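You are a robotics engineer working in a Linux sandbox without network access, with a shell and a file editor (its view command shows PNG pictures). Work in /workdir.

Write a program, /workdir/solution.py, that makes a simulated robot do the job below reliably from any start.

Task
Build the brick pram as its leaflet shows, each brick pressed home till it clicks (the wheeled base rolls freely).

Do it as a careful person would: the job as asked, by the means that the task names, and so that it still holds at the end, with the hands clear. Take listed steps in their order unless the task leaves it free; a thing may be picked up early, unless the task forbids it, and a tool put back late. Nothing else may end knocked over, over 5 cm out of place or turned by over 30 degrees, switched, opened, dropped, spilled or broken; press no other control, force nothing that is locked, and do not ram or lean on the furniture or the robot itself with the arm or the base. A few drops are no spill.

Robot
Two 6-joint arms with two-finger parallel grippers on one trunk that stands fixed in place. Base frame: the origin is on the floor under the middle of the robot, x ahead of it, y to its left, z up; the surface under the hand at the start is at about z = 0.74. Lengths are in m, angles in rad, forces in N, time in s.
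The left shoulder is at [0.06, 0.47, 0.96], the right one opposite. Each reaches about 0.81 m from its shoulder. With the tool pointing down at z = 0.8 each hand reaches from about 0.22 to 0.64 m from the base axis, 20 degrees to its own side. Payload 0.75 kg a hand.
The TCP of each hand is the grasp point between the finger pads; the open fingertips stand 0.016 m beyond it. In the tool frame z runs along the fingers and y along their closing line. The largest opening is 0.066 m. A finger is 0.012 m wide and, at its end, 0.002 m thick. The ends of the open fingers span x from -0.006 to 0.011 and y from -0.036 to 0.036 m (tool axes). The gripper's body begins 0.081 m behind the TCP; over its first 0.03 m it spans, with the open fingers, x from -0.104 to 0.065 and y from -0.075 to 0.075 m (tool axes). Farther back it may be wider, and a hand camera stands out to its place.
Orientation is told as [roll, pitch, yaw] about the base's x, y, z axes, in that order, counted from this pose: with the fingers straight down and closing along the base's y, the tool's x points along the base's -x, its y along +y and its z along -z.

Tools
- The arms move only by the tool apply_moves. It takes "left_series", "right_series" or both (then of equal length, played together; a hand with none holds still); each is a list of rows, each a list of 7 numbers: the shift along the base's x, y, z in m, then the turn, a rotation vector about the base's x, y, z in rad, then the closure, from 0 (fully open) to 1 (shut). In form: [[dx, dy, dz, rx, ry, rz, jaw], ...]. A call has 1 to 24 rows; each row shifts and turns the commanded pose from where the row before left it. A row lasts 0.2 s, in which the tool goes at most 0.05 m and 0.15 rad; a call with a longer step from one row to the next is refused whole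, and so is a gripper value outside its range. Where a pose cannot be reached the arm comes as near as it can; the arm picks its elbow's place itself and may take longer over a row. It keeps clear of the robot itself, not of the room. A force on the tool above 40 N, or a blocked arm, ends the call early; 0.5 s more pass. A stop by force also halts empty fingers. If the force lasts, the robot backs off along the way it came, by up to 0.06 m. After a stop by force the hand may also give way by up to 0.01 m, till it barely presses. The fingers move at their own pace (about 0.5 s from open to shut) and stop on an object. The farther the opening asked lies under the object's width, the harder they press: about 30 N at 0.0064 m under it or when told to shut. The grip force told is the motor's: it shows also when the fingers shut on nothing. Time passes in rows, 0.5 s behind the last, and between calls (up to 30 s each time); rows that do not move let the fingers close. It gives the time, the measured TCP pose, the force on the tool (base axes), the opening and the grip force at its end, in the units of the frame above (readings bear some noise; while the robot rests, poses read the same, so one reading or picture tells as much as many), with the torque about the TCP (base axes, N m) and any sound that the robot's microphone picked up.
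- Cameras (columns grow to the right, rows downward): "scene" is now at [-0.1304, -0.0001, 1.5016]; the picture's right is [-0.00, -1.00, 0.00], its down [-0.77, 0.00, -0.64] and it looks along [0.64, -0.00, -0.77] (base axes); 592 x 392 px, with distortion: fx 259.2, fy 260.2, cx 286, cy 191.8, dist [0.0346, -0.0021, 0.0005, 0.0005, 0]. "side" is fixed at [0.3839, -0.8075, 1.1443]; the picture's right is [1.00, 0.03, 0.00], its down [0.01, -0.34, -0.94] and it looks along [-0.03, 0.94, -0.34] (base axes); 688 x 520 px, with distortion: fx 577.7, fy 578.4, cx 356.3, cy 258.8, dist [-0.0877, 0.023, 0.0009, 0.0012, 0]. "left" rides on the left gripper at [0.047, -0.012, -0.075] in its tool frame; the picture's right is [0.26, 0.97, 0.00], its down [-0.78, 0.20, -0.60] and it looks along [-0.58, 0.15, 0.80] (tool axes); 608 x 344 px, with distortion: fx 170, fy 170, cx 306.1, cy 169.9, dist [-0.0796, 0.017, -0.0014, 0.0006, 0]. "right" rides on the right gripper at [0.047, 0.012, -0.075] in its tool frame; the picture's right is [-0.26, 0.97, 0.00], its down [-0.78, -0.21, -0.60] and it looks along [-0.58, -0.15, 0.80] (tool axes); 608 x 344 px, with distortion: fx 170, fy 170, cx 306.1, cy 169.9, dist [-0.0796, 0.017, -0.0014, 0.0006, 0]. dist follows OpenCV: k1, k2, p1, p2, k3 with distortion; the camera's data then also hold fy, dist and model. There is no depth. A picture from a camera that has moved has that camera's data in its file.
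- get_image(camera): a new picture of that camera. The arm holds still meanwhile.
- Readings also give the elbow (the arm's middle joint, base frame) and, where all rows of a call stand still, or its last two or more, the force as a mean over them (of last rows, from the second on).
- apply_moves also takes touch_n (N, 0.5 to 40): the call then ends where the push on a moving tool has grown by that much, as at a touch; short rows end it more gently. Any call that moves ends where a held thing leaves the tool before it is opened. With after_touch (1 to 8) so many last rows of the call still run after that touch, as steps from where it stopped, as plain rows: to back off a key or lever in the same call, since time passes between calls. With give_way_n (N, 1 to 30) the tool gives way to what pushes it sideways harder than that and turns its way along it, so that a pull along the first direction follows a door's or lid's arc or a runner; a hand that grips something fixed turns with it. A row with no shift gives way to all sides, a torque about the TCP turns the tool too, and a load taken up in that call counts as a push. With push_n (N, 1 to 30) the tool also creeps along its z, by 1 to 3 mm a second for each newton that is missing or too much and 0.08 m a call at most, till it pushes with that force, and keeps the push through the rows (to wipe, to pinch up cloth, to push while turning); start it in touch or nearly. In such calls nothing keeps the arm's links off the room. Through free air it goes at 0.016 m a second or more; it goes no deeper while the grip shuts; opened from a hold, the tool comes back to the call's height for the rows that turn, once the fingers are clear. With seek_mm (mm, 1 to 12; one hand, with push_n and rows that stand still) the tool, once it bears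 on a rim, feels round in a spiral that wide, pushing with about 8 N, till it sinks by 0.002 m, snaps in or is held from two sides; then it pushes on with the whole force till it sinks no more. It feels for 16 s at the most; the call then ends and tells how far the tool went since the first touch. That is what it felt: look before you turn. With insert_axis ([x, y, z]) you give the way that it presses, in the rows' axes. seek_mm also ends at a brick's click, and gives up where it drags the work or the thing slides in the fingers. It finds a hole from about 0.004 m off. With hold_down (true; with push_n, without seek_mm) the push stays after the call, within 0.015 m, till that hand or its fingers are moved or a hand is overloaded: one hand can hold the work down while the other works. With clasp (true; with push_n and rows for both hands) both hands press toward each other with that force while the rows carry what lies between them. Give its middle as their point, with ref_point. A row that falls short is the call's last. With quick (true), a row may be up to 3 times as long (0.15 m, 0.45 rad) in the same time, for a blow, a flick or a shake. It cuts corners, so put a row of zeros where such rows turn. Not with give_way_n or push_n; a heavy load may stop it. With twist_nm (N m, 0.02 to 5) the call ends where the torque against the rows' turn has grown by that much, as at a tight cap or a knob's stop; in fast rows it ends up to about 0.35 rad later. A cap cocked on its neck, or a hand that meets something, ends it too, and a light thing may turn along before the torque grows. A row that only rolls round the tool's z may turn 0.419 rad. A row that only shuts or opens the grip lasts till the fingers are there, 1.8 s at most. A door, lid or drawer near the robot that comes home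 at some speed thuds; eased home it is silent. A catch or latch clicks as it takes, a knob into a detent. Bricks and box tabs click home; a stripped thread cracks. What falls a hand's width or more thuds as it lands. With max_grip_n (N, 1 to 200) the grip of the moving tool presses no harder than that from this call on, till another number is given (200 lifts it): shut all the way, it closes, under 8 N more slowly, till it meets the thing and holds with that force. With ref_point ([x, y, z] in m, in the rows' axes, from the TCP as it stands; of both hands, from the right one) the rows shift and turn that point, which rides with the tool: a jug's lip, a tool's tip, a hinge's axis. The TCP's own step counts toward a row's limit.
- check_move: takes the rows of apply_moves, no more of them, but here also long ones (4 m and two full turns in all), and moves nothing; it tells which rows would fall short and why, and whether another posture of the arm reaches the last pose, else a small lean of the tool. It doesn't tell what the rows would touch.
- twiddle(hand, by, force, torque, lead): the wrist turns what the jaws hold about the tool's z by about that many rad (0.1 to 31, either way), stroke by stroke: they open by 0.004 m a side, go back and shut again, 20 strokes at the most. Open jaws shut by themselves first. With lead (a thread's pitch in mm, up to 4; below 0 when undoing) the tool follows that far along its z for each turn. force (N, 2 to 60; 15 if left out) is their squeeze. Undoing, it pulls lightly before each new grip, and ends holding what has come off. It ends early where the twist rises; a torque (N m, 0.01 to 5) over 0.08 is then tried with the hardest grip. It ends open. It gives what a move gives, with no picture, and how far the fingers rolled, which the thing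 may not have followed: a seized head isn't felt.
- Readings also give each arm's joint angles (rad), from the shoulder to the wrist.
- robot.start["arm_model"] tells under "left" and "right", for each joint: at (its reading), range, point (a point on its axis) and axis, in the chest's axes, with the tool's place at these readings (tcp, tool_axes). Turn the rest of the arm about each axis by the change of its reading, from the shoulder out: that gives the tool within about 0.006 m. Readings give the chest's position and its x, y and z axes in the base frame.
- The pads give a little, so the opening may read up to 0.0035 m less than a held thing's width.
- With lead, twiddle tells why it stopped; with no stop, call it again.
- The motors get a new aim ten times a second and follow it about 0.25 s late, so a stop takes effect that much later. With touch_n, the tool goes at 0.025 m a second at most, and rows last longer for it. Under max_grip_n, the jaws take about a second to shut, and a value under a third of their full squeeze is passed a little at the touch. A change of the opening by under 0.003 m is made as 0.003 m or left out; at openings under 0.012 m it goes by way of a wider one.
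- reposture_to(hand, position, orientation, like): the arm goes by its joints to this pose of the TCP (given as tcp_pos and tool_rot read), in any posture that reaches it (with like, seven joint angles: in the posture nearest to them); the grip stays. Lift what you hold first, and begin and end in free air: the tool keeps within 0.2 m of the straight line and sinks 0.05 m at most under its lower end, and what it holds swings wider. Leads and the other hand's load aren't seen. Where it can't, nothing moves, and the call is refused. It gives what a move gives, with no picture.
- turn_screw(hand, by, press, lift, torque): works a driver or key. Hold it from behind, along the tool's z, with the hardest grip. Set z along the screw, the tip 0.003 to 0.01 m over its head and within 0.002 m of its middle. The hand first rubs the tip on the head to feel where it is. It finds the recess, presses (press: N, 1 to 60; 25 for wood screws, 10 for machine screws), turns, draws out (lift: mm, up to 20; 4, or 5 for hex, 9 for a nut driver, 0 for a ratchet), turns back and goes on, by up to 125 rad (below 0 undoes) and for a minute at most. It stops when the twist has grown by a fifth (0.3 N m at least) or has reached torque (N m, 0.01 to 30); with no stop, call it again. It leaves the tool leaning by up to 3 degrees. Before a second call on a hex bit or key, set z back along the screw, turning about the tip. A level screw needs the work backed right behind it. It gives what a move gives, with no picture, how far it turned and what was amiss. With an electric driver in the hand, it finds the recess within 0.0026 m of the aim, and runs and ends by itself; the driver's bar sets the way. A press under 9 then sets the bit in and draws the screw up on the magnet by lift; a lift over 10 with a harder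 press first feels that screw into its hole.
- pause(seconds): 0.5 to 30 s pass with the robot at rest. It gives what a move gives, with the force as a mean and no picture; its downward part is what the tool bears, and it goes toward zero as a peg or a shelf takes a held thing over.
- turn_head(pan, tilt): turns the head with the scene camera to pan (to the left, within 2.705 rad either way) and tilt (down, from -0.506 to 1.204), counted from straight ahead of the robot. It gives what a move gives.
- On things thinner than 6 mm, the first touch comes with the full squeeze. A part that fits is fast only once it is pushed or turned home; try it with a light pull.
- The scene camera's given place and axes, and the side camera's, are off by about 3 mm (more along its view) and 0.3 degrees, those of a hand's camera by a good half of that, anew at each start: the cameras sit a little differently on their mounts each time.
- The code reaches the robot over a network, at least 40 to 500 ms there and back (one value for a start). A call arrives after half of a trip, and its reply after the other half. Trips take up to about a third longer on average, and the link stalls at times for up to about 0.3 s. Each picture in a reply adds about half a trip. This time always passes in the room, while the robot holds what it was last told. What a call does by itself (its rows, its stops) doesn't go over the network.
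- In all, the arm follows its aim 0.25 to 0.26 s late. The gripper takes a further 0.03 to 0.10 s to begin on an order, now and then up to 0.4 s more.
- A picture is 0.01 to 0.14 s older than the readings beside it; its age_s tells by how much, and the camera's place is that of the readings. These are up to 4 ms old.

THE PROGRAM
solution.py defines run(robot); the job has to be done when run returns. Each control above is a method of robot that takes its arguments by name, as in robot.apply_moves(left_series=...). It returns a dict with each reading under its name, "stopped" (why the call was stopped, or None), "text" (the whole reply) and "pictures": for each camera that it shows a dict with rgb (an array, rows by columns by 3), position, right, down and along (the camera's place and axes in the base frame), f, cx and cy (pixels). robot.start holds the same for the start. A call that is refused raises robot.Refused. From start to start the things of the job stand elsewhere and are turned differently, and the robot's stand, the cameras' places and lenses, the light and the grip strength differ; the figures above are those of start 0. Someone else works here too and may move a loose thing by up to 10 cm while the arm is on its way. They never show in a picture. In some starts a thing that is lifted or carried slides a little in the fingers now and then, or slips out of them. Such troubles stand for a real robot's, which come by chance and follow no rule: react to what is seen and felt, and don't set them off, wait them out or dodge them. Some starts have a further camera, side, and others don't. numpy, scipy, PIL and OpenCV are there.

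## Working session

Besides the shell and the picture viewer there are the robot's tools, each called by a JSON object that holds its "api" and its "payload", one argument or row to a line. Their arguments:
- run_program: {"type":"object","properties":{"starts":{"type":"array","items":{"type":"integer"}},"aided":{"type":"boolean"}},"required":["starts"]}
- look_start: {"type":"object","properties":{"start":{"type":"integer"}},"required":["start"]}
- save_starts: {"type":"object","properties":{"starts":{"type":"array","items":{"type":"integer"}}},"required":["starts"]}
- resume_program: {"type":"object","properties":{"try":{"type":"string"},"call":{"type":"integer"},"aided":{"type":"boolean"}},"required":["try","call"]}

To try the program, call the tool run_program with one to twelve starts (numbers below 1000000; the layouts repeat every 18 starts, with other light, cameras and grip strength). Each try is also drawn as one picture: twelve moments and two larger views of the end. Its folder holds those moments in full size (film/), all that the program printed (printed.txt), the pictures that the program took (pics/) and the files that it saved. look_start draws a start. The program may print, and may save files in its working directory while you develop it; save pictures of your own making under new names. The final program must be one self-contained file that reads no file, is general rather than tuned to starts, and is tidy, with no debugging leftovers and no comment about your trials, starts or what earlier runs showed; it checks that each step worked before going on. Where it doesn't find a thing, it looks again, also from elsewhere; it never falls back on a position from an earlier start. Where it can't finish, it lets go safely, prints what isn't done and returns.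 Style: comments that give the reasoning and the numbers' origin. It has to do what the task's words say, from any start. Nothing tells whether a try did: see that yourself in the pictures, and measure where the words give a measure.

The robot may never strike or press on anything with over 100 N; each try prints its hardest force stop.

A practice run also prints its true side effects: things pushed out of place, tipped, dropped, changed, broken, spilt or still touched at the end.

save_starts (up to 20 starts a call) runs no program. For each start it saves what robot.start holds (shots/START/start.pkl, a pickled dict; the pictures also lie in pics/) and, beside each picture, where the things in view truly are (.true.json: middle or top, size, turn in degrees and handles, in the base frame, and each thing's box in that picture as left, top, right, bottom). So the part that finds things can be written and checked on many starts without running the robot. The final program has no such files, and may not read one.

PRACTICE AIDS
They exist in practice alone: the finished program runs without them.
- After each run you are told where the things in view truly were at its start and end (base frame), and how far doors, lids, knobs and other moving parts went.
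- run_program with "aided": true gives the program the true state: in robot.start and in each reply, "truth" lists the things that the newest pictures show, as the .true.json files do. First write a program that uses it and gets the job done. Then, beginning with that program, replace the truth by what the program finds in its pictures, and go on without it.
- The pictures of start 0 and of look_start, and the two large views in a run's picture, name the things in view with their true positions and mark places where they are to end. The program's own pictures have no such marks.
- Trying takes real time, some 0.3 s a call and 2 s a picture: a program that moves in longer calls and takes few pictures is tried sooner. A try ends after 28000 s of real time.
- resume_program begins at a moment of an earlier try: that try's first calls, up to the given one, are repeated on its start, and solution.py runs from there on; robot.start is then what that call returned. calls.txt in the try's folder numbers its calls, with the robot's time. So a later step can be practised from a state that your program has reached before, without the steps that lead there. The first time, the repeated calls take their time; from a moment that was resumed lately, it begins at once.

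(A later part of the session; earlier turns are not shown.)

```bash
cd /workdir; cat src/e_arm.py src/f_hand.py
```

```text
# ---------------------------------------------------------------------------------------------
# The arms.  Each joint is a spring with friction: it stays put while its aim is within a band
# round it, and trails the aim by the band's edge when it moves.  So the program thinks in joint
# angles, adds the edge for each joint's direction, and moves as few joints as it can.
# ---------------------------------------------------------------------------------------------

JOINTS = [0, 1, 3, 4, 5, 6]     # the readings list a third joint, which these arms don't have
SHOULDER = 1                    # its angle falls as the hand goes down
# Measured on the arms, for waist, shoulder, elbow, forearm, wrist and roll: aim less angle while
# the angle rises and while it falls, the scatter of a small step, and the stiffness in N m / rad.
TRAIL = np.array([[3, -7, -1, 2, 5, 3], [-3, -46, -10, -2, -3, -3]]) * 1e-3
SCATTER = np.array([0.8, 2, 1.2, 1.2, 1.5, 1.5]) * 1e-3
STIFFNESS = np.array([250, 255, 250, 110, 110, 110])
WRIST_TO_TCP = 0.2
JOINT_SETS = np.array(list(itertools.product((False, True), repeat=6))[1:])


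class Kinematics:
    def __init__(self, start, side):
        model, chest = start["arm_model"][side], np.array(start["chest position"])
        self.zero, self.limits, self.points, axes = (
            np.array(model[key])[JOINTS] for key in ("at", "range", "point", "axis"))
        self.points += chest
        self.axes = axes / np.linalg.norm(axes, axis=1)[:, None]
        u, _, v = np.linalg.svd(np.array(model["tool_axes"]).T)
        self.tool = pose(u @ v, model["tcp"] + chest)

    def forward(self, angles):
        """The tool's pose and its Jacobian."""
        T, axes, points = np.eye(4), [], []
        for axis, point, angle in zip(self.axes, self.points, angles - self.zero):
            axes.append(T[:3, :3] @ axis)
            points.append(apply(T, point))
            R = turn(axis * angle)
            T = T @ pose(R, point - R @ point)
        T = T @ self.tool
        return T, np.vstack([np.cross(axes, T[:3, 3] - points).T, np.transpose(axes)])

    def wrist(self, T):
        """From the shoulder to the wrist, with the tool at T."""
        return T[:3, 3] - WRIST_TO_TCP * T[:3, 2] - self.points[SHOULDER]

    def solve(self, T, near=None):
        """The joint angles for the tool at T, or None."""
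        if near is None:
            (x, y, _), (x0, y0, _) = self.wrist(T), self.wrist(self.tool)
            waist = self.zero[0] + self.axes[0, 2] * (np.arctan2(y, x) - np.arctan2(y0, x0))
            near = np.array([waist, 0.2, 1.3, 0, 1.3, 0])   # elbow up, hand down
            here, jacobian = self.forward(near)
            near[5] = rotvec(T[:3, :3] @ here[:3, :3].T) @ jacobian[3:, 5]
        angles = near.copy()
        for _ in range(40):
            here, jacobian = self.forward(angles)
            miss = np.r_[T[:3, 3] - here[:3, 3], rotvec(T[:3, :3] @ here[:3, :3].T)]
            if np.abs(miss).max() < 1e-6:
                angles[5] = (angles[5] + np.pi) % (2 * np.pi) - np.pi
                inside = (angles > self.limits[:, 0] + 0.06) & (angles < self.limits[:, 1] - 0.06)
                return angles if inside.all() else None
            step = np.linalg.solve(jacobian.T @ jacobian + 1e-6 * np.eye(6), jacobian.T @ miss)
            angles += step * min(1, 0.3 / np.abs(step).max())
        return None


class Arm:
    """An arm's motion.  Its poses are the survey's: the readings, corrected by lean and bias."""

    def __init__(self, robot, side):
        self.robot, self.side = robot, side
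        self.kinematics = Kinematics(robot.start, side)
        self.lean, self.bias = np.eye(3), np.zeros(3)
        self.trail, self.closure, self.clicks, self.parked = TRAIL.copy(), 0.0, 0, False
        self._take(robot.start)
        self.aim = self.angles.copy()

    def _take(self, reply):
        """The TCP's place is told finely and the angles coarsely, so both are merged."""
        def reading(name):
            return np.array(reply[f"{self.side}_{name}"])

        angles = reading("joint angles")[JOINTS]
        T, jacobian = self.kinematics.forward(angles)
        R = Rotation.from_euler("xyz", reading("tool_rot")).as_matrix() @ TOOL_DOWN
        miss = np.r_[reading("tcp_pos") - T[:3, 3], rotvec(R @ T[:3, :3].T)]
        weighted = jacobian.T * spread(15, 1) ** 2
        self.angles = angles + np.linalg.solve(weighted @ jacobian + np.eye(6), weighted @ miss)
        self.read_pose, self.jacobian = self.kinematics.forward(self.angles)
        self.width, self.force = float(reading("width")), np.linalg.norm(reading("ft_force"))
        self.clicks += "click" in str(reply.get("heard"))

    @property
    def tool(self):
        return pose(self.lean @ self.read_pose[:3, :3], self.read_pose[:3, 3] + self.bias)

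    def as_read(self, T):
        return pose(self.lean.T @ T[:3, :3], T[:3, 3] - self.bias)

    def stretch(self, T):
        return np.linalg.norm(self.kinematics.wrist(self.as_read(T)))

    def solve(self, T, near=None):
        angles = self.kinematics.solve(self.as_read(T), near)
        if angles is None:
            raise Setback(f"the {self.side} arm does not reach there")
        return angles

    def send(self, aims, pace=0.04, rest=0):
        """Takes the commanded pose through the joint aims, by pace a row at most.  Gives why the
        robot stopped it, or None."""
        rows, T = [], self.kinematics.forward(self.aim)[0]
        for aim in aims:
            goal = self.kinematics.forward(aim)[0]
            shift, rotation = goal[:3, 3] - T[:3, 3], rotvec(goal[:3, :3] @ T[:3, :3].T)
            count = int(max(np.linalg.norm(shift) / pace, np.linalg.norm(rotation) / 0.14)) + 1
            rows += [[*(shift / count).tolist(), *(rotation / count).tolist(), self.closure]] * count
            T = goal
        rows += [[0] * 6 + [self.closure]] * rest
        self.aim, self.parked = aims[-1].copy(), False
        for first in range(0, len(rows), 24):
            reply = self.robot.apply_moves(**{f"{self.side}_series": rows[first:first + 24]})
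            self._take(reply)
            if reply["stopped"]:
                self.aim = self.angles.copy()   # a stop puts the command where the tool is
                return reply["stopped"]
        return None

    def follow(self, path, pace=0.04):
        """Takes the joints through the angles of the path; one that need not move keeps its aim."""
        aims, aim, angles = [], self.aim, self.angles
        for goal in path:
            edge = np.where(goal > angles, *self.trail)
            aim, angles = np.where(goal == angles, aim, goal + edge), goal
            aims.append(aim)
        stopped = self.send(aims, pace)
        if stopped:
            raise Setback(f"the {self.side} arm was stopped: {stopped}")

    def step(self, change):
        """A small step of the joints.  What it falls short by goes into the bands' edges."""
        start = self.angles
        self.follow([start + change], pace=0.012)
        gone = self.angles - start
        gain = np.where(gone * np.sign(change) > 0.001, 0.6, 0.3) * (change != 0)
        edge = (change < 0).astype(int), np.arange(6)
        self.trail[edge] += gain * np.clip(change - gone, -0.006, 0.006)
        self.trail = np.clip(self.trail, TRAIL - 0.012, TRAIL + 0.012)

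    def travel(self, *goals, pace=0.04):
        """Goes straight from goal to goal.  The hand turns on the way as the joints would turn
        it, so the roll never runs into its stop."""
        path, angles = [], self.angles
        for goal in goals:
            end = self.solve(goal)
            here, there = (self.kinematics.forward(a)[0][:3, 3] for a in (angles, end))
            count = int(max(np.linalg.norm(there - here) / 0.04,
                            np.abs(end - angles).max() / 0.25)) + 1
            for t in np.arange(1, count) / count:
                between = angles + t * (end - angles)
                T = pose(self.kinematics.forward(between)[0][:3, :3], here + t * (there - here))
                straight = self.kinematics.solve(T, between)
                path.append(between if straight is None else straight)
            path.append(end)
            angles = end
        self.follow(path, pace)

    def rise(self, height):
        """Goes straight up, or as nearly so as the arm's length allows."""
        inward = -unit(self.kinematics.wrist(self.read_pose) * (1, 1, 0))
        for share in (0, 0.1, 0.3, 0.6):
            goal = moved(self.tool, (Z + share * inward) * height)
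            if self.stretch(goal) < 0.597:
                break
        self.travel(goal, pace=0.02)

    def open_to(self, opening):
        self.closure = float(np.clip(1 - opening / FULL_OPENING, 0, 1))
        self.send([self.aim], rest=3)

    def load(self, direction):
        """How hard the tool presses along a direction, by the shoulder's spring."""
        lever = self.jacobian[:3, SHOULDER] @ direction
        strain = self.aim[SHOULDER] - self.angles[SHOULDER] - TRAIL[0, SHOULDER]
        return STIFFNESS[SHOULDER] * strain / lever

    def push(self, start, direction, force):
        """Presses along the line through the read pose start.  Each joint's aim is moved by just
        what the force bends it, so that the tool does not wander sideways."""
        miss = np.r_[start[:3, 3] - self.read_pose[:3, 3],
                     rotvec(start[:3, :3] @ self.read_pose[:3, :3].T)]
        miss[:3] -= direction * (miss[:3] @ direction)
        edge = self.trail.mean(0)
        edge[SHOULDER] = TRAIL[0, SHOULDER]
        aim = self.angles + np.linalg.solve(self.jacobian, miss) + edge \
            + self.jacobian[:3].T @ direction * force / STIFFNESS
        return self.send([aim], pace=0.003, rest=1)

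    def ease(self):
        """Takes the load off without moving: the shoulder's aim goes to where it would lift."""
        edge = self.trail.mean(0)
        edge[SHOULDER] = TRAIL[1, SHOULDER]
        self.send([self.angles + edge], pace=0.012)

    def park(self):
        """Straight ahead of its shoulder and high up, the arm hides nothing from the scene
        camera.  reposture_to also sets the command outright, so small errors don't add up."""
        goal = pose(TOOL_DOWN, self.kinematics.points[SHOULDER] + (0.3, 0, 0.1))
        angles = self.kinematics.solve(goal)
        if self.tool[2, 3] < CLEAR_Z:
            self.rise(CLEAR_Z - self.tool[2, 3])
        self.travel(pose(self.lean @ goal[:3, :3], goal[:3, 3] + self.bias))
        self._take(self.robot.reposture_to(hand=self.side, position=goal[:3, 3].tolist(),
                                           orientation=[0, 0, 0],
                                           like=np.insert(angles, 2, 0).tolist()))
        self.aim, self.parked = angles, True


# ---------------------------------------------------------------------------------------------
# A hand with its camera
# ---------------------------------------------------------------------------------------------

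# The left camera's place and axes (right, down, along) in the tool's frame, as the task gives
# them; the right one is its mirror image.
LEFT_MOUNT = pose(np.array([[0.2559, -0.7756, -0.5770], [0.9667, 0.2052, 0.1529],
                            [-0.0002, -0.5969, 0.8023]]), (0.0471, -0.0125, -0.076))
RIGHT_MOUNT = np.diag([1, -1, 1, 1]) @ LEFT_MOUNT @ np.diag([-1, 1, 1, 1])


class Hand(Arm):
    def __init__(self, robot, side):
        super().__init__(robot, side)
        self.nominal_mount = self.mount = LEFT_MOUNT if side == "left" else RIGHT_MOUNT
        self.mount_errors = []
        self.board_colour = None
        self.held = None        # the pose of the thing in the fingers, in the tool's frame

    def look(self):
        view = View(self.robot.get_image(camera=self.side)["pictures"][self.side])
        if self.width > 0.064 and self.held is None and len(self.mount_errors) < 7:
            self._calibrate(view)
        view.pose = self.tool @ self.mount
        for side in (-1, 1):
            wedge = np.vstack([finger_section(self.width, side, h) for h in (0, 62 * MM)])
            for corners in (wedge, finger_knuckle(self.width, side)):
                fill_hull(view.blind, view.project(self.tool, corners), 1)
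        view.blind = grown(view.blind, 3)
        colour = view.board_colour()
        self.board_colour = self.board_colour if colour is None else colour
        if self.board_colour is None:
            raise Setback(f"the {self.side} camera does not see the board")
        view.sort_colours(self.board_colour)
        return view

    def _calibrate(self, view):
        """The camera sits some millimetres off its given place.  The open fingertips show by how
        much; the median keeps out a picture with something dark behind them."""
        view.pose = self.nominal_mount
        tool = locate(view, finger_outline(self.width), np.eye(4), spread(2.6 * MM, 0.2 * DEG))
        self.mount_errors.append(offset(np.eye(4), tool))
        self.mount = inverse(nudged(np.eye(4), np.median(self.mount_errors, axis=0))) \
            @ self.nominal_mount

    def register(self, seen, expected, level=True):
        """Corrects the arm's readings by a thing that was seen elsewhere than expected, and
        gives the thing's pose after that.  The hand truly leans by up to 6 degrees, so a thing
        that is known to lie level tells where down is.  The readings' place is good to a
        centimetre or so; what is left over is the thing's own."""
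        axis = np.cross(seen[:3, :3] @ expected[2, :3], Z) * level
        R = turn(axis)
        tool = pose(R, seen[:3, 3] - R @ seen[:3, 3]) @ self.tool
        self.lean = R @ self.lean
        wanted = tool[:3, 3] + expected[:3, 3] - seen[:3, 3] - self.read_pose[:3, 3]
        self.bias = np.clip(wanted, -0.025, 0.025)
        return pose(R @ seen[:3, :3], expected[:3, 3] + self.bias - wanted)

    def track(self, view, shape, T, level=True):
        """Finds again a thing that was seen in the last picture."""
        return self.register(locate(view, shape, T, spread(2.5 * MM, 2 * DEG)), T, level)

    def response(self, goal, carried):
        """How the frame carried (given in the tool's) moves with each joint, in goal's axes."""
        arm = self.tool[:3, :3] @ carried[:3, 3]
        shift = self.jacobian[:3] + np.cross(self.jacobian[3:].T, arm).T
        return np.vstack([goal[:3, :3].T @ shift, goal[:3, :3].T @ self.jacobian[3:]])

    def miss(self, goal, carried, drop=0.0):
        """By how much the frame carried would miss goal after sinking by drop.  Only the
        shoulder moves for that, which is exact but follows an arc."""
        miss, response = offset(goal, self.tool @ carried), self.response(goal, carried)
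        if drop:
            arc = np.eye(6)
            arc[:2, 2] = -response[:2, SHOULDER] / response[2, SHOULDER]
            miss, response = arc @ miss - np.r_[Z * drop, 0, 0, 0], arc @ response
        return miss, response

    def trim(self, miss, response, tolerance):
        """One step against the miss, with the set of joints that promises to leave least of it:
        each joint that moves adds its own scatter."""
        miss, response = miss / tolerance, response / tolerance[:, None]
        best, least = None, np.inf
        for joints in JOINT_SETS:
            change = np.zeros(6)
            change[joints] = -np.linalg.lstsq(response[:, joints], miss, rcond=None)[0]
            left = np.sum((miss + response @ change) ** 2) \
                + 0.5 * np.sum((response * SCATTER)[:, joints] ** 2)
            if left < least:
                best, least = change, left
        self.step(best)

    def line_up(self, sight, drop, tolerance, rounds):
        """Trims till the miss is within the tolerance.  sight(again) gives the goal and the frame
        carried, from a new picture if again."""
        for count in range(rounds + 1):
            miss, response = self.miss(*sight(count > 0), drop)
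            if (np.abs(miss) < tolerance).all():
                return True
            if count < rounds:
                self.trim(miss, response, tolerance)
        return False

    def sink(self, goal, carried, depth):
        """Lowers the frame carried along goal's z with the shoulder alone."""
        change = np.zeros(6)
        change[SHOULDER] = -depth / self.response(goal, carried)[2, SHOULDER]
        self.follow([self.angles + change], pace=0.004)
```

```bash
cd /workdir; cat src/g_plan.py; cat tmp/dev.py
```

```text
# ---------------------------------------------------------------------------------------------
# Grips and plans
# ---------------------------------------------------------------------------------------------

# tool: the tool's pose in the thing's frame.  entry: how far the fingertips reach under its top.
Grip = namedtuple("Grip", "tool width opening entry tilt")
Plan = namedtuple("Plan", "cost hand item grip goal slot")

# The hand leans about its closing line, with its camera on the high side.  That brings the wrist
# nearer to the shoulder and lets the camera look down on the studs.
TILTS = np.array([20, 28, 12, 35, 3, -8]) * DEG
LONGEST_STRETCH = 0.583     # shoulder to wrist; the arm is straight at 0.606
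PRAM_MARGIN = 0.07          # from the board's front edge to the pram's middle


def make_grip(middle, closing, up, tilt, width, top, lowest):
    """The grip whose pads are on the vertical through middle, with the fingertips' low corner
    at the height lowest.  All in the thing's frame; heights run along up."""
    outward = np.cross(closing, -up)
    R = np.array([outward, closing, -up]).T @ turn(Y * tilt)
    corner = TIP_HALF_WIDTH * abs(np.sin(tilt))
    tip = middle + up * (lowest + corner - middle @ up)
    tip += outward * min(top - lowest, 10 * MM) / 2 * np.tan(tilt)
    return Grip(pose(R, tip - R @ TIP), width, min(FULL_OPENING, width + 12 * MM), top - lowest,
                tilt)


def slot_grips(slot):
    """The grips with which a brick can go into its slot."""
    kind, closing = slot.kind, slot.pose[:3, :3].T @ slot.closing
    # Pads that close along y let the pram tip about them, so they stay inside its axles.
    x = slot.pose[0, 3]
    inward = (np.clip(x, -26 * MM, 26 * MM) - x) * slot.closing[1]
    # The fingertips must end above the studs beneath, or at least above the bricks beneath.
    lowest = 1.8 * MM if kind.height == PLATE else STUD_HEIGHT + 2.5 * MM
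    return [make_grip(slot.pose[0, :3] * inward, side * closing, Z, tilt,
                      2 * np.abs(closing) @ half_size(kind), kind.height, lowest)
            for side in (1, -1) for tilt in TILTS]


def resting_axis(kind, T):
    """Which way is up in the frame of a brick that lies at T."""
    up = T[2, :3]
    if kind.form == "round" and abs(up[2]) < 0.7:
        return unit(up * (1, 1, 0))
    return np.sign(up) * (np.abs(up) == np.abs(up).max())


def loose_grips(kind, T, tilts):
    """The grips on the middle of a brick, however it lies."""
    half, up = half_size(kind), resting_axis(kind, T)
    middle, reach = Z * half[2], np.abs(up) @ half
    axes = [(axis, 2 * axis @ half) for axis in ((Y,) if kind.form == "slope" else (X, Y))]
    if kind.form == "round":
        axes = [(same[:3, 0], 2 * ROUND_RADIUS) for same in symmetries(kind)[:6]]
        if not up[2]:
            axes, reach = [(np.cross(up, Z), 2 * ROUND_RADIUS)], ROUND_RADIUS
    lowest = middle @ up + max(-4.5 * MM, 1.8 * MM - reach)
    return [make_grip(middle, side * axis, up, tilt, width, middle @ up + reach, lowest)
            for axis, width in axes if abs(axis @ up) < 0.1 for side in (1, -1) for tilt in tilts]


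def pram_grips(built):
    """The grips across the highest part that is as wide as the pram."""
    tops = [(slot.pose[2, 3] + BRICK, slot.pose[0, 3]) for slot in built
            if slot.kind.across == 2 and slot.kind.along == 4]
    top, x = max(tops + [(0, 0)], key=lambda at: (round(at[0] / MM), -abs(at[1])))
    return [make_grip(X * max(x, -26 * MM), side * Y, Z, tilt * DEG, 2 * half_size(BASE)[1], top,
                      top - 10 * MM) for side in (1, -1) for tilt in (20, 10, 30, 0, 36, 42)]


class Planner:
    def __init__(self, table, hands):
        self.table, self.hands = table, hands
        self.failures = []      # (hand, kind, grip) of plans that did not work out

    def is_clear(self, grip, T, ignore=None, margin=3 * MM):
        """Whether the open gripper gets down to a thing at T without touching anything else."""
        points = apply(T @ grip.tool, gripper_points(grip.opening))
        points = np.vstack([points + Z * height for height in (0, 12 * MM)])
        if points[:, 2].min() < TABLE_Z or \
                ((points[:, 0] < REACH_NEAR) & (points[:, 2] < PLATFORM_Z)).any():
            return False
        things = [(item.shape, item.pose) for item in self.table.items if item is not ignore]
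        if ignore is not self.table.pram:
            things.append((self.table.pram, self.table.pram_pose))
        for shape, at in things:
            near = points[(np.linalg.norm(points - at[:3, 3], axis=1) < 0.11)
                          & (points[:, 2] < apply(at, shape.corners())[:, 2].max() + 0.01)]
            if len(near) and shape.distance(apply(inverse(at), near)).min() < margin:
                return False
        return True

    def is_free(self, shape, T, ignore, margin):
        """Whether the shape can stand at T, on the board and apart from everything else."""
        corners = apply(T, shape.corners())
        outline = cv2.convexHull(np.float32(corners[:, :2]))[:, 0]
        if min(self.table.inside_board(corner) for corner in outline) < 12 * MM:
            return False
        others = [apply(item.pose, item.shape.corners())
                  for item in self.table.items if item is not ignore]
        if ignore is not self.table.pram:
            others.append(apply(self.table.pram_pose, self.table.pram.corners()))
        for other in others:
            theirs = cv2.convexHull(np.float32(other[:, :2]))[:, 0]
            for polygon, points in ((outline, theirs), (theirs, outline)):
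                if any(cv2.pointPolygonTest(polygon, point.tolist(), True) > -margin
                       for point in points):
                    return False
        return True

    def _cost(self, hand, kind, grip, start, goal):
        """Lower is better; None if the arm is too short."""
        stretches = [hand.stretch(moved(T @ grip.tool, Z * 0.015)) for T in (start, goal)]
        if max(stretches) > LONGEST_STRETCH:
            return None
        repeats = sum(1 + 2 * np.allclose(grip.tool, old.tool, atol=0.01)
                      for who, what, old in self.failures if who is hand and what == kind)
        return (5 * max(0, stretches[0] - 0.55) + 10 * max(0, stretches[1] - 0.54)
                + 0.4 * abs(abs(grip.tilt) - TILTS[0]) + 0.3 * (grip.tilt < 0) + 0.05 * repeats
                + 0.3 * np.linalg.norm(goal[:3, 3] - start[:3, 3])
                + 0.005 * (3 - np.trace(start[:3, :3].T @ goal[:3, :3])))

    @staticmethod
    def _has_room(hand, T):
        """Whether the hand can be at T and above it, with roll to spare for corrections."""
        solutions = [hand.kinematics.solve(hand.as_read(moved(T, Z * z))) for z in (0, 0.05)]
        return all(angles is not None and abs(angles[5]) < 2.75 for angles in solutions)

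    def _first_sound(self, plans, start=None):
        """The cheapest of the plans that passes the slower checks.  start: the thing's pose, if
        it is not the item's."""
        for plan in sorted((plan for plan in plans if plan.cost is not None),
                           key=lambda plan: plan.cost):
            at = plan.item.pose if start is None else start
            if (self.is_clear(plan.grip, at, plan.item)
                    and (plan.slot or self.is_clear(plan.grip, plan.goal, plan.item))
                    and all(self._has_room(plan.hand, T @ plan.grip.tool)
                            for T in (at, plan.goal))):
                return plan
        return None

    def direct(self, slots, items, start=None):
        """A plan to take one of the upright items straight to one of the slots."""
        plans = []
        for slot, item in itertools.product(slots, items):
            at = item.pose if start is None else start
            for hand, grip, same in itertools.product(self.hands, slot_grips(slot),
                                                      symmetries(slot.kind)):
                grip = grip._replace(tool=same @ grip.tool)
                goal = self.table.pram_pose @ slot.pose @ inverse(same)
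                plans.append(Plan(self._cost(hand, item.kind, grip, at, goal), hand, item, grip,
                                  goal, slot))
        return self._first_sound(plans, start)

    def free_spots(self, item, near):
        """The free places on the board for an item, the nearest first."""
        (x0, y0), (x1, y1) = self.table.board.min(0), self.table.board.max(0)
        spots = [np.array([x, y, BOARD_Z]) for x in np.arange(x0 + 0.045, x1 - 0.04, 0.04)
                 for y in np.arange(y0 + 0.045, y1 - 0.04, 0.04)]
        spots.sort(key=lambda spot: np.linalg.norm(spot - near[:3, 3]))
        return (spot for spot in spots if self.is_free(item.shape, pose(p=spot), item, 0.025))

    @staticmethod
    def set_on(item, R, spot):
        """The pose of an item that is turned by R, with its middle over a spot that it touches."""
        T = pose(R, spot - R[:, 2] * item.kind.height / 2)
        return moved(T, Z * (spot[2] - apply(T, item.shape.corners())[:, 2].min()))

    def shift(self, item, helps):
        """A plan to put a brick that is hemmed in, turned badly or out of reach elsewhere, at a
        pose that helps."""
        grips = loose_grips(item.kind, item.pose, TILTS)
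        level = turn(np.cross(item.pose[:3, :3] @ resting_axis(item.kind, item.pose), Z))
        for spot in self.free_spots(item, item.pose):
            plans = []
            for yaw in np.arange(-135, 181, 45) * DEG:
                goal = self.set_on(item, turn(Z * yaw) @ level @ item.pose[:3, :3], spot)
                if self.is_free(item.shape, goal, item, 0.02) and helps(goal):
                    plans += [Plan(self._cost(hand, item.kind, grip, item.pose, goal), hand, item,
                                   grip, goal, None) for hand in self.hands for grip in grips]
            plan = self._first_sound(plans)
            if plan:
                return plan
        return None

    def stand_up(self, item, start):
        """A plan to give a fallen brick a quarter turn toward upright: the hand takes it leaning
        one way and puts it down leaning the other way.  The gripper's body allows 40 degrees each
        way; the brick drops the rest by itself."""
        grips = [grip for grip in loose_grips(item.kind, start, np.array([40, -40]) * DEG)
                 if (start[:3, :3] @ turn(grip.tool[:3, 1] * -2 * grip.tilt))[2, 2]
                 > start[2, 2] + 0.5 and self.is_clear(grip, start, item)]
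        for spot in itertools.islice(self.free_spots(item, start), 12 if grips else 0):
            plans = []
            for grip, hand, yaw in itertools.product(grips, self.hands, range(-150, 181, 30)):
                R = turn(Z * yaw * DEG) @ start[:3, :3] @ turn(grip.tool[:3, 1] * -2 * grip.tilt)
                goal = self.set_on(item, R, spot)
                if self.is_free(item.shape, goal, item, 0.02):
                    plans.append(Plan(self._cost(hand, item.kind, grip, start, goal), hand, item,
                                      grip, goal, None))
            plan = self._first_sound(plans, start)
            if plan:
                return plan
        return None

    def pram_move(self, gain):
        """A plan to bring the pram to where both arms reach it best.  None if it stands safely
        and would not come nearer by gain."""
        table = self.table

        def farthest(T):
            return max(np.linalg.norm((T[:3, 3] - hand.kinematics.points[SHOULDER])[:2])
                       for hand in self.hands)

        front = max(table.board[:, 0].min() + PRAM_MARGIN, 0.33)   # hands stay off the platform
        goals = sorted((pose(p=(front + x, y, BOARD_Z + DECK_HEIGHT))
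                        for x in np.arange(0, 0.16, 0.015) for y in np.arange(-0.15, 0.16, 0.015)),
                       key=farthest)
        T = table.pram_pose
        wheels = [apply(T, WHEEL_AT * (i, j, 1)) for i in (-1, 1) for j in (-1.3, 1.3)]
        safe = min(map(table.inside_board, wheels)) > 12 * MM and T[0, 0] > np.cos(20 * DEG)
        for goal in goals:
            if safe and farthest(T) < max(0.56, farthest(goal) + gain):
                return None
            if self.is_free(table.pram, goal, table.pram, 0.03):
                plan = self._first_sound(
                    [Plan(self._cost(hand, BASE, grip, T, goal), hand, table.pram, grip, goal, None)
                     for hand in self.hands for grip in pram_grips(table.built)], T)
                if plan:
                    return plan
        return None

    def next_plan(self):
        """What to do next, or None if the next brick isn't seen or can't be had."""
        slots = next(filter(None, ([slot for slot in line if slot not in self.table.built]
                                   for line in LEAFLET)))
        items = [item for item in self.table.items if item.kind == slots[0].kind]
        upright = [item for item in items if item.upright()]
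        # Once it carries bricks, the pram is moved only if it has got well out of place.
        plan = self.pram_move(0.07 if self.table.built else 0.02) or self.direct(slots, upright)
        for item in items:
            if item.upright():
                plan = plan or self.shift(item, lambda T: self.direct(slots, [item], T))
            else:
                plan = plan or self.stand_up(item, item.pose) \
                    or self.shift(item, lambda T: self.stand_up(item, T))
        return plan or (self.pram_move(0.01) if items else None)


"""dev wrapper: logging around pram.py"""
import sys,pickle,time,traceback,builtins
sys.path.insert(0,'/workdir'); sys.path.insert(0,'/workdir/tmp')
import numpy as np, pram
from pram import *
np.set_printoptions(precision=2,suppress=True,linewidth=220)
LOG=[]; TR=None; CNT=dict(move=0,pic=0,calls=0); STATE={}
def tr(*a): builtins.print(*a,file=TR,flush=True)
def f6(d): return ' '.join('%6.2f'%x for x in np.r_[d[:3]*1e3,d[3:]/DEG])
class Rob:
    def __init__(s,r): s.r=r; s.start=r.start; s.Refused=r.Refused
    def __getattr__(s,n):
        f=getattr(s.r,n)
        def g(**k):
            r=f(**k); CNT['calls']+=1
            if n=='get_image':
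                CNT['pic']+=1; STATE['pic']=r['pictures'][k['camera']]; STATE['truth']=r.get('truth'); STATE['cam']=k['camera']
            else:
                CNT['move']+=1
                ex=[l for l in r['text'].split('\n') if l.strip() and not l.startswith(('left_','right_','chest','head','clock','left joints','right joints'))]
                if ex: tr('     !!',CNT['calls'],n,ex)
            STATE['clock']=r.get('clock',STATE.get('clock'))
            return r
        return g
def wrap(cls,name,pre=None,post=None):
    f=getattr(cls,name)
    def g(*a,**k):
        if pre: pre(*a,**k)
        r=f(*a,**k)
        if post: post(r,*a,**k)
        return r
    setattr(cls,name,g)
def keyof(shape):
    for k,v in SHAPES.items():
        if v is shape: return k.name
    return 'pram' if shape.patches else 'fingers'
_loc=pram.locate
def locate(view,shape,guess,sigma,*a,**k):
    T=_loc(view,shape,guess,sigma,*a,**k)
    LOG.append(('loc',dict(call=CNT['calls'],cam=STATE['cam'],key=keyof(shape),built=[(x.kind.name,x.pose) for x in STATE['B'].table.built],guess=guess,sigma=sigma,T=T,vpose=view.pose,screens=[(keyof(a),b,c) for a,b,c in view.screens],width=STATE.get('w'),tool=STATE.get('tool'))))
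    return T
pram.locate=locate
def prelook(h): STATE['w']=h.width; STATE['tool']=h.tool
def postlook(v,h): LOG.append(('look',dict(call=CNT['calls'],side=h.side,angles=h.angles,aim=h.aim,read=h.read_pose,lean=h.lean,bias=h.bias,mount=h.mount,width=h.width,truth=STATE['truth'])))
wrap(Hand,'look',prelook,postlook)
wrap(Hand,'register',post=lambda r,h,seen,exp,level=True:LOG.append(('reg',dict(call=CNT['calls'],side=h.side,angles=h.angles,aim=h.aim,read=h.read_pose,lean=h.lean,bias=h.bias,level=level,T=r,phase=STATE.get('phase')))))
wrap(Hand,'_calibrate',post=lambda r,h,v:tr('   mount',h.side,f6(h.mount_errors[-1])))
def ptrim(h,miss,resp,tol): STATE['q']=h.angles
_step=Arm.step
def step(h,c):
    q=h.angles; _step(h,c); tr('       step',' '.join('%5.1f/%5.1f'%(a*1e3,b*1e3) if a else '     .     ' for a,b in zip(c,h.angles-q)))
Arm.step=step
wrap(Hand,'sink',pre=lambda h,g,c,d:tr('       sink %.1f'%(d*1e3)))
wrap(Arm,'push',post=lambda r,h,s,d,f:tr('       push',f,'read %.1f load %.1f'%(h.force,h.load(d)),'drift',(h.read_pose[:3,3]-s[:3,3])*1e3,'clicks',h.clicks))
def psight(r,p,height,again=True):
    if again: tr('    %d pick'%CNT['calls'],f6(offset(p.goal(),p.hand.tool@p.tips)),' lean',rotvec(p.hand.lean)/DEG,'bias',p.hand.bias*1e3)
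wrap(Pickup,'sight',post=psight)
wrap(Pickup,'come_near',post=lambda r,p:tr('    %d near'%CNT['calls'],'entry %.1f'%(p.grip.entry*1e3),'level',p.level,' lean',rotvec(p.hand.lean)/DEG,'bias',p.hand.bias*1e3))
def plook(r,f,*a): tr('    %d gap '%CNT['calls'],f6(f.gap()),'load %4.1f'%f.hand.load(-Z),' held',f6(offset(inverse(f.grip.tool),f.hand.held)),' lean',rotvec(f.hand.lean)[:2]/DEG)
wrap(Fitting,'look',post=plook); wrap(Fitting,'come_near',post=plook)
wrap(Fitting,'land',post=lambda r,f:tr('   land ->',r))
wrap(Fitting,'run',pre=lambda f:STATE.update(phase='fit')); wrap(Pickup,'run',pre=lambda f:STATE.update(phase='pick'))
def pplan(B,plan):
    T=plan.goal@plan.grip.tool
    tr('== call %d real %.0fs: %s %s -> %s tilt %d camside %s stretch %d'%(CNT['calls'],time.time()-STATE['t0'],plan.hand.side,getattr(plan.item,'kind',BASE).name,plan.slot and plan.slot.pose[:3,3]*1e3,round(plan.grip.tilt/DEG),T[:2,0].round(1),plan.hand.stretch(T)*1e3))
wrap(Builder,'carry_out',pre=pplan)
def psurvey(r,B):
    t=B.table; pickle.dump((LOG,),open('log.pkl','wb'))
    pickle.dump(dict(built=[(i,j) for i,l in enumerate(LEAFLET) for j,x in enumerate(l) if x in t.built],pram_pose=t.pram_pose,hands=[{k:getattr(h,k) for k in('lean','bias','aim','mount','mount_errors','trail','closure','board_colour')} for h in B.hands]),open('state_%d.pkl'%CNT['calls'],'wb'))
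    if STATE['truth']:
        import tsurvey; tr('  survey',CNT['calls'],tsurvey.check(t,STATE['truth']))
    else: tr('  survey',CNT['calls'],len(t.items),'/',len(t.missing()),t.pram_pose[:2,3]*1e3)
wrap(Builder,'survey',post=psurvey)
def run(robot,stop_after=99,max_setbacks=None,resume=None):
    global TR
    TR=open('trace.txt','w'); STATE['t0']=time.time(); STATE['truth']=None
    if max_setbacks: pram.MOST_SETBACKS=max_setbacks
    def pr(*a):
        tr('>>',*a)
        if not str(a[0]).startswith('Fitted'): builtins.print(CNT['calls'],*a)
    pram.print=pr
    B=STATE['B']=Builder(Rob(robot))
    if resume:
        S=pickle.load(open(resume,'rb')); CNT['calls']=int(resume.split('_')[-1][:-4])
        for i,j in S['built']: B.table.fill(LEAFLET[i][j])
        B.table.pram_pose=S['pram_pose']
        for h,d in zip(B.hands,S['hands']): h.__dict__.update(d)
    class Done(Exception): pass
    def chk(b):
        if len(b.table.built)>=stop_after: raise Done
    wrap(Builder,'survey',pre=chk)
    try: B.run()
    except Done: pass
    except Exception: tr(traceback.format_exc()); builtins.print(traceback.format_exc()[-600:])
    finally:
        pickle.dump((LOG,),open('log.pkl','wb')); builtins.print('built',len(B.table.built),CNT,'%.0fs'%(time.time()-STATE['t0']))
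```

```bash
cd /workdir; cat src/h_skills.py src/i_main.py
```

```text
# ---------------------------------------------------------------------------------------------
# Picking up and putting down
# ---------------------------------------------------------------------------------------------

CARRY_HEIGHT = 0.04     # over the loose bricks, yet so low that one that slips stays near


def tolerance(x, y, z, *angles):
    """From millimetres and degrees."""
    return np.r_[np.array([x, y, z]) * MM, np.array(angles) * DEG]


class Pickup:
    """Takes a loose brick or the pram with the planned grip."""

    def __init__(self, table, plan):
        self.table, self.hand, self.grip, self.item = table, plan.hand, plan.grip, plan.item
        self.is_pram = plan.item is table.pram
        self.shape = table.pram if self.is_pram else plan.item.shape
        self.pose = table.pram_pose if self.is_pram else plan.item.pose
        # A brick on the board's edge may lie aslant, and then tells nothing of where down is.
        sides = [table.inside_board(corner) for corner in apply(self.pose, self.shape.corners())]
        self.level = min(sides) > 3 * MM or max(sides) < -3 * MM
        # A level frame between the fingertips: x toward the camera, y along the closing line.
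        self.tips = pose(turn(Y * -self.grip.tilt) @ np.diag([1, -1, -1]), TIP)

    def goal(self, height=0.0):
        return self.pose @ self.grip.tool @ self.tips @ pose(p=Z * height)

    def go(self, height, pace=0.012):
        self.hand.travel(self.goal(height) @ inverse(self.tips), pace=pace)

    def sight(self, height, again=True):
        if again:
            view = self.hand.look()
            self.pose = self.hand.track(view, self.shape, self.pose, self.level)
            if spot(view, self.shape, self.pose, [0], MM).fill < 0.3:
                raise Setback("it is no longer where it was")
        return self.goal(height), self.tips

    def run(self):
        hand, grip = self.hand, self.grip
        self.come_near()
        above = grip.entry + STUD_HEIGHT + 4 * MM
        for _ in range(4):
            self.go(above)
            miss, _ = hand.miss(*self.sight(above))
            if (np.abs(miss) < tolerance(3, 2.2, 3, 2.5, 3, 3)).all():
                break
        else:
            raise Setback("the hand does not settle over it")
        if grip.opening < FULL_OPENING:
            hand.open_to(grip.opening)
        else:
            self.thread()
        self.go(0, pace=0.004)
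        self.sight(0)
        depth = 0.8 if grip.entry < 6 * MM else 1.3
        if not hand.line_up(lambda again: self.sight(0, again), 0,
                            tolerance(2, 3, depth, 2.5, 3, 4), 4):
            raise Setback("the fingers do not get down beside it")
        miss, _ = hand.miss(self.goal(), self.tips)
        hand.open_to(0)
        if abs(hand.width + MM - grip.width) > 3 * MM:      # the pads give by about 1 mm
            raise Setback("the fingers did not close on it")
        # The pads have centred it and set it square to their closing line.
        hand.held = nudged(self.tips, -miss * (1, 0, 1, 0, 1, 0)) @ inverse(self.tips) \
            @ inverse(grip.tool)
        hand.rise(CARRY_HEIGHT + BOARD_Z - self.table.level(self.pose[:3, 3]))

    def come_near(self):
        """Goes to 3 cm over the thing and finds it there."""
        hand = self.hand
        if hand.closure:
            hand.open_to(FULL_OPENING)
        near = self.goal(self.grip.entry + 0.03) @ inverse(self.tips)
        path = [moved(near, Z * 0.05), near]
        if hand.stretch(path[0]) > 0.595:
            path[0][:3, 3] -= 0.03 * unit(hand.kinematics.wrist(near) * (1, 1, 0))
        hand.travel(*path)
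        view = hand.look()
        if self.is_pram or self.item.inspected:
            sighting = spot(view, self.shape, self.pose, np.arange(-18, 19, 6) * DEG, 0.035)
            if sighting.fill < 0.4:
                raise Setback("it is not where it was")
            seen = locate(view, self.shape, sighting.pose, spread(6 * MM, 4 * DEG))
        else:
            seen = self.inspect(view)
        self.pose = hand.register(seen, self.pose, self.level)

    def inspect(self, view):
        """From afar, bricks of one colour look alike and a fallen one like an upright one.  Here
        each is tried against the edges.  Gives the pose if the brick is as planned."""
        item = self.item
        foot = np.r_[item.middle()[:2], self.table.level(item.middle())]
        kinds = dict.fromkeys(slot.kind for slot in self.table.missing()
                              if slot.kind.colour == item.kind.colour)
        guesses = []
        for kind in kinds:
            for rest in rests(kind):
                span = 360 // len(symmetries(kind)) if abs(rest[2, 2]) > 0.9 else 360
                for first in range(0, span, 90):
                    yaws = np.arange(first, min(span, first + 90), 15) * DEG
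                    guesses.append((kind, spot(view, SHAPES[kind], pose(p=foot) @ rest, yaws, 0.03)))
        most = max(sighting.score for _, sighting in guesses)
        fits = []
        for kind, sighting in guesses:
            if sighting.score > 0.8 * most and sighting.fill > 0.4:
                T = spot(view, SHAPES[kind], sighting.pose, np.arange(-9, 10, 3) * DEG, 0.006).pose
                T = locate(view, SHAPES[kind], T, spread(6 * MM, (4 if self.level else 7) * DEG))
                fits.append(((support(view, SHAPES[kind], T) - 0.45).sum(), kind, T, sighting.pose))
        if not fits:
            raise Setback("it is not where it was")
        _, kind, seen, resting = max(fits, key=lambda fit: fit[0])
        seen, resting = min(((seen @ same, resting @ same) for same in symmetries(kind)),
                            key=lambda pair: -np.trace(pair[0][:3, :3].T @ item.pose[:3, :3]))
        as_planned = kind == item.kind and np.linalg.norm(offset(item.pose, seen)[3:]) < 30 * DEG
        found = Item(kind, resting, inspected=True)
        found.pose = moved(resting, (item.middle() - found.middle()) * (1, 1, 0))
        self.table.items[self.table.items.index(item)] = self.item = found
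        if not as_planned:
            raise Setback(f"from close by it is a {kind.name} that lies otherwise")
        self.pose = found.pose
        return seen

    def thread(self):
        """Across four studs the open fingers have only 1.2 mm to spare on each side."""
        inside, drop = self.grip.entry - 2 * MM, 5 * MM
        for _ in range(6):
            self.hand.line_up(lambda again: self.sight(inside, again), drop,
                              tolerance(2, 0.5, 1.6, 1.2, 2.5, 1.8), 6)
            miss, _ = self.hand.miss(self.goal(inside), self.tips)
            self.hand.sink(self.goal(), self.tips, miss[2] + 1.5 * MM)
            miss, _ = self.hand.miss(*self.sight(inside))
            if miss[2] < 0.8 * MM and abs(miss[1]) < 1.8 * MM:
                return
            self.go(inside + drop)
            self.sight(inside)
        raise Setback("the fingers do not get over its ends")


def check_hold(hand, grip):
    if hand.width < grip.width - 4 * MM:
        hand.held = None
        raise Setback("it slipped out of the fingers")


def let_go(hand, opening):
    hand.ease()
    hand.open_to(opening)
    hand.held = None
    hand.rise(0.03)


def put_down(hand, grip, goal):
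    """Sets the held thing on the board, by feel, as its height there is known only roughly."""
    tool = goal @ inverse(hand.held)
    here = hand.tool
    height = max(here[2, 3], tool[2, 3] + CARRY_HEIGHT)
    hand.travel(moved(here, Z * (height - here[2, 3])), moved(tool, Z * (height - tool[2, 3])),
                pace=0.025)
    hand.travel(moved(tool, Z * 10 * MM), pace=0.012)
    for _ in range(8):
        check_hold(hand, grip)
        hand.travel(moved(hand.tool, Z * -4 * MM), pace=0.003)
        if hand.load(-Z) > 4:
            break
    let_go(hand, grip.opening)


# ---------------------------------------------------------------------------------------------
# Fitting a brick
# ---------------------------------------------------------------------------------------------

# The height of a brick over its seat while it stands on the studs, and once these have entered
# it.  They enter only within about 0.45 mm of the right place.
ON_STUDS, ENTERED = 4.3 * MM, 3.3 * MM


class Fitting:
    """Takes the held brick to its slot and presses it home."""

    def __init__(self, table, plan):
        self.table, self.hand, self.grip, self.slot = table, plan.hand, plan.grip, plan.slot
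        self.shape = SHAPES[plan.slot.kind]
        self.pram_pose = table.pram_pose
        # Turns the brick's frame so that it has the pram's axes when the brick is in place.
        self.square = pose(plan.goal[:3, :3].T @ table.pram_pose[:3, :3])

    def seat(self, height=0.0, aside=(0, 0)):
        return self.pram_pose @ pose(p=self.slot.pose[:3, 3] + (*aside, height))

    def carried(self):
        return self.hand.held @ self.square

    def gap(self):
        return offset(self.seat(), self.hand.tool @ self.carried())

    def see_brick(self, view, sigma):
        hand = self.hand
        check_hold(hand, self.grip)
        view.screens = [(self.table.pram, self.pram_pose, 0)]
        seen = locate(view, self.shape, hand.tool @ hand.held, sigma)
        hand.held = inverse(hand.tool) @ seen
        view.screens = [(self.shape, seen, 0.7 * MM)]
        return seen

    def look(self):
        view = self.hand.look()
        self.see_brick(view, spread(1.5 * MM, 1.5 * DEG))
        self.pram_pose = self.hand.track(view, self.table.pram, self.pram_pose)

    def run(self):
        self.come_near()
        berth = self.slot.berth
        for height, aside, limit in ((BRICK + 9 * MM if berth.any() else 14 * MM, 3 * MM, 2),
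                                     (8 * MM, 1.5 * MM, 1.5)):
            for _ in range(4):
                goal = self.seat(height, berth * aside)
                self.hand.travel(goal @ inverse(self.carried()), pace=0.008)
                self.look()
                miss = self.gap() - np.r_[berth * aside, height, 0, 0, 0]
                if (np.abs(miss) < tolerance(limit, limit, 3, *[limit] * 3)).all():
                    break
            else:
                raise Setback("the brick does not settle over its place")
        for _ in range(25):
            if self.land() and self.press():
                return self.leave()
            self.hand.ease()
            self.hand.sink(self.seat(), self.carried(), self.gap()[2] - ON_STUDS - 2.5 * MM)
            self.look()
        raise Setback("the brick does not go onto its studs")

    def come_near(self):
        """Carries the brick low as far as it can, then over the pram, and finds that."""
        hand, pram = self.hand, self.table.pram
        self.see_brick(hand.look(), spread(2.6 * MM, 3 * DEG))
        height = max(pram.corners()[:, 2].max() - self.slot.pose[2, 3], 0) + 24 * MM
        over = self.seat(height) @ inverse(self.carried())
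        away = (hand.tool[:3, 3] - over[:3, 3]) * (1, 1, 0)
        path = [moved(over, unit(away) * min(0.1, np.linalg.norm(away))), over]
        if np.linalg.norm(away) > 0.18:
            path.insert(0, moved(over, unit(away) * 0.16 + Z * (hand.tool[2, 3] - over[2, 3])))
        hand.travel(*path, pace=0.03)
        view = hand.look()
        seen = self.see_brick(view, spread(2.6 * MM, 3 * DEG))
        blind = view.blind
        view.blind = np.maximum(blind, view.silhouette(self.shape, seen))
        sighting = spot(view, pram, self.pram_pose, np.arange(-12, 13, 4) * DEG, 0.03)
        if sighting.fill < 0.2:
            raise Setback("the pram is not where it was")
        view.blind = blind
        self.pram_pose = hand.register(locate(view, pram, sighting.pose, spread(6 * MM, 4 * DEG)),
                                       self.pram_pose)

    def land(self):
        """One try at getting the studs to enter.  Along x the brick has to be right before it
        touches, since the pram then rolls along with it; across, it can slide on the studs."""
        hand = self.hand

        def sight(again):
            if again:
                self.look()
            return self.seat(ON_STUDS), self.carried()

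        hand.line_up(sight, 2 * MM, tolerance(0.28, 0.8, 1.3, 0.6, 0.6, 0.5), 8)
        hand.sink(self.seat(), self.carried(), self.gap()[2] - ENTERED + 1.2 * MM)
        for _ in range(6):
            self.look()
            gap = self.gap()
            if gap[2] < (ON_STUDS + ENTERED) / 2:
                return True
            if hand.load(-Z) < 1.5:
                hand.send([hand.aim - np.eye(6)[SHOULDER] * 0.003], rest=1)
            elif abs(gap[0]) > 0.6 * MM:
                return False
            else:
                slide = -gap[1] - np.sign(gap[1]) * 0.6 * MM
                hand.step(np.eye(6)[0] * slide / hand.response(self.seat(), self.carried())[1, 0])
        return False

    def press(self):
        """Presses harder step by step till the click."""
        hand = self.hand
        start, clicks = hand.read_pose, hand.clicks
        for force in range(6, 48, 4):
            stopped = hand.push(start, -Z, force)
            self.look()
            if hand.clicks > clicks:
                return True
            if stopped or (force > 12 and self.gap()[2] > ON_STUDS - 0.3 * MM):
                break
        return False

    def leave(self):
        hand, grip = self.hand, self.grip
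        # Beside a plate the fingertips stand between studs and have little room.
        let_go(hand, grip.width + 3.5 * MM if self.slot.kind.height == PLATE else grip.opening)
        self.table.fill(self.slot)
        self.table.pram_pose = hand.track(hand.look(), self.table.pram, self.pram_pose)


# ---------------------------------------------------------------------------------------------
# The whole job
# ---------------------------------------------------------------------------------------------

MOST_SETBACKS = 12      # without a brick fitted in between


class Builder:
    def __init__(self, robot):
        self.robot = robot
        self.hands = [Hand(robot, "left"), Hand(robot, "right")]
        self.table = Table()
        self.planner = Planner(self.table, self.hands)

    def survey(self):
        for hand in self.hands:
            if not hand.parked:
                hand.park()
        self.table.survey(View(self.robot.get_image(camera="scene")["pictures"]["scene"]))

    def carry_out(self, plan):
        pickup = Pickup(self.table, plan)
        pickup.run()
        if plan.slot:
            Fitting(self.table, plan).run()
            print(f"Fitted the {plan.slot}.")
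            return
        put_down(plan.hand, plan.grip, plan.goal)
        if pickup.is_pram:
            self.table.pram_pose = plan.goal
        else:
            pickup.item.inspected = False

    def tidy_up(self, plan):
        """After a setback: puts a held brick back on the board and takes the hand away."""
        hand = plan.hand
        if hand.held is not None and hand.width > plan.grip.width - 4 * MM:
            hand.ease()
            hand.rise(0.05)
            put_down(hand, plan.grip, plan.item.pose)
        else:
            let_go(hand, plan.grip.opening)

    def run(self):
        self.robot.turn_head(pan=0.0, tilt=0.98)    # the middle of the table, from the head
        setbacks = 0
        while self.table.missing() and setbacks < MOST_SETBACKS:
            plan = None
            try:
                self.survey()
                plan = self.planner.next_plan()
                if plan is None:
                    raise Setback("the next brick is not in view or out of reach")
                self.carry_out(plan)
                setbacks = 0 if plan.slot else setbacks + 0.5
            except Setback as setback:
                print(f"Setback at the {self.table.missing()[0]}: {setback}.")
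                setbacks += 1
                if plan:
                    kind = BASE if plan.item is self.table.pram else plan.item.kind
                    self.planner.failures.append((plan.hand, kind, plan.grip))
                    self.tidy_up(plan)
        for hand in self.hands:
            if not hand.parked:
                hand.park()
        missing = self.table.missing()
        print("Not fitted: " + ", ".join(map(str, missing)) if missing else "The pram is built.")


def run(robot):
    Builder(robot).run()
```

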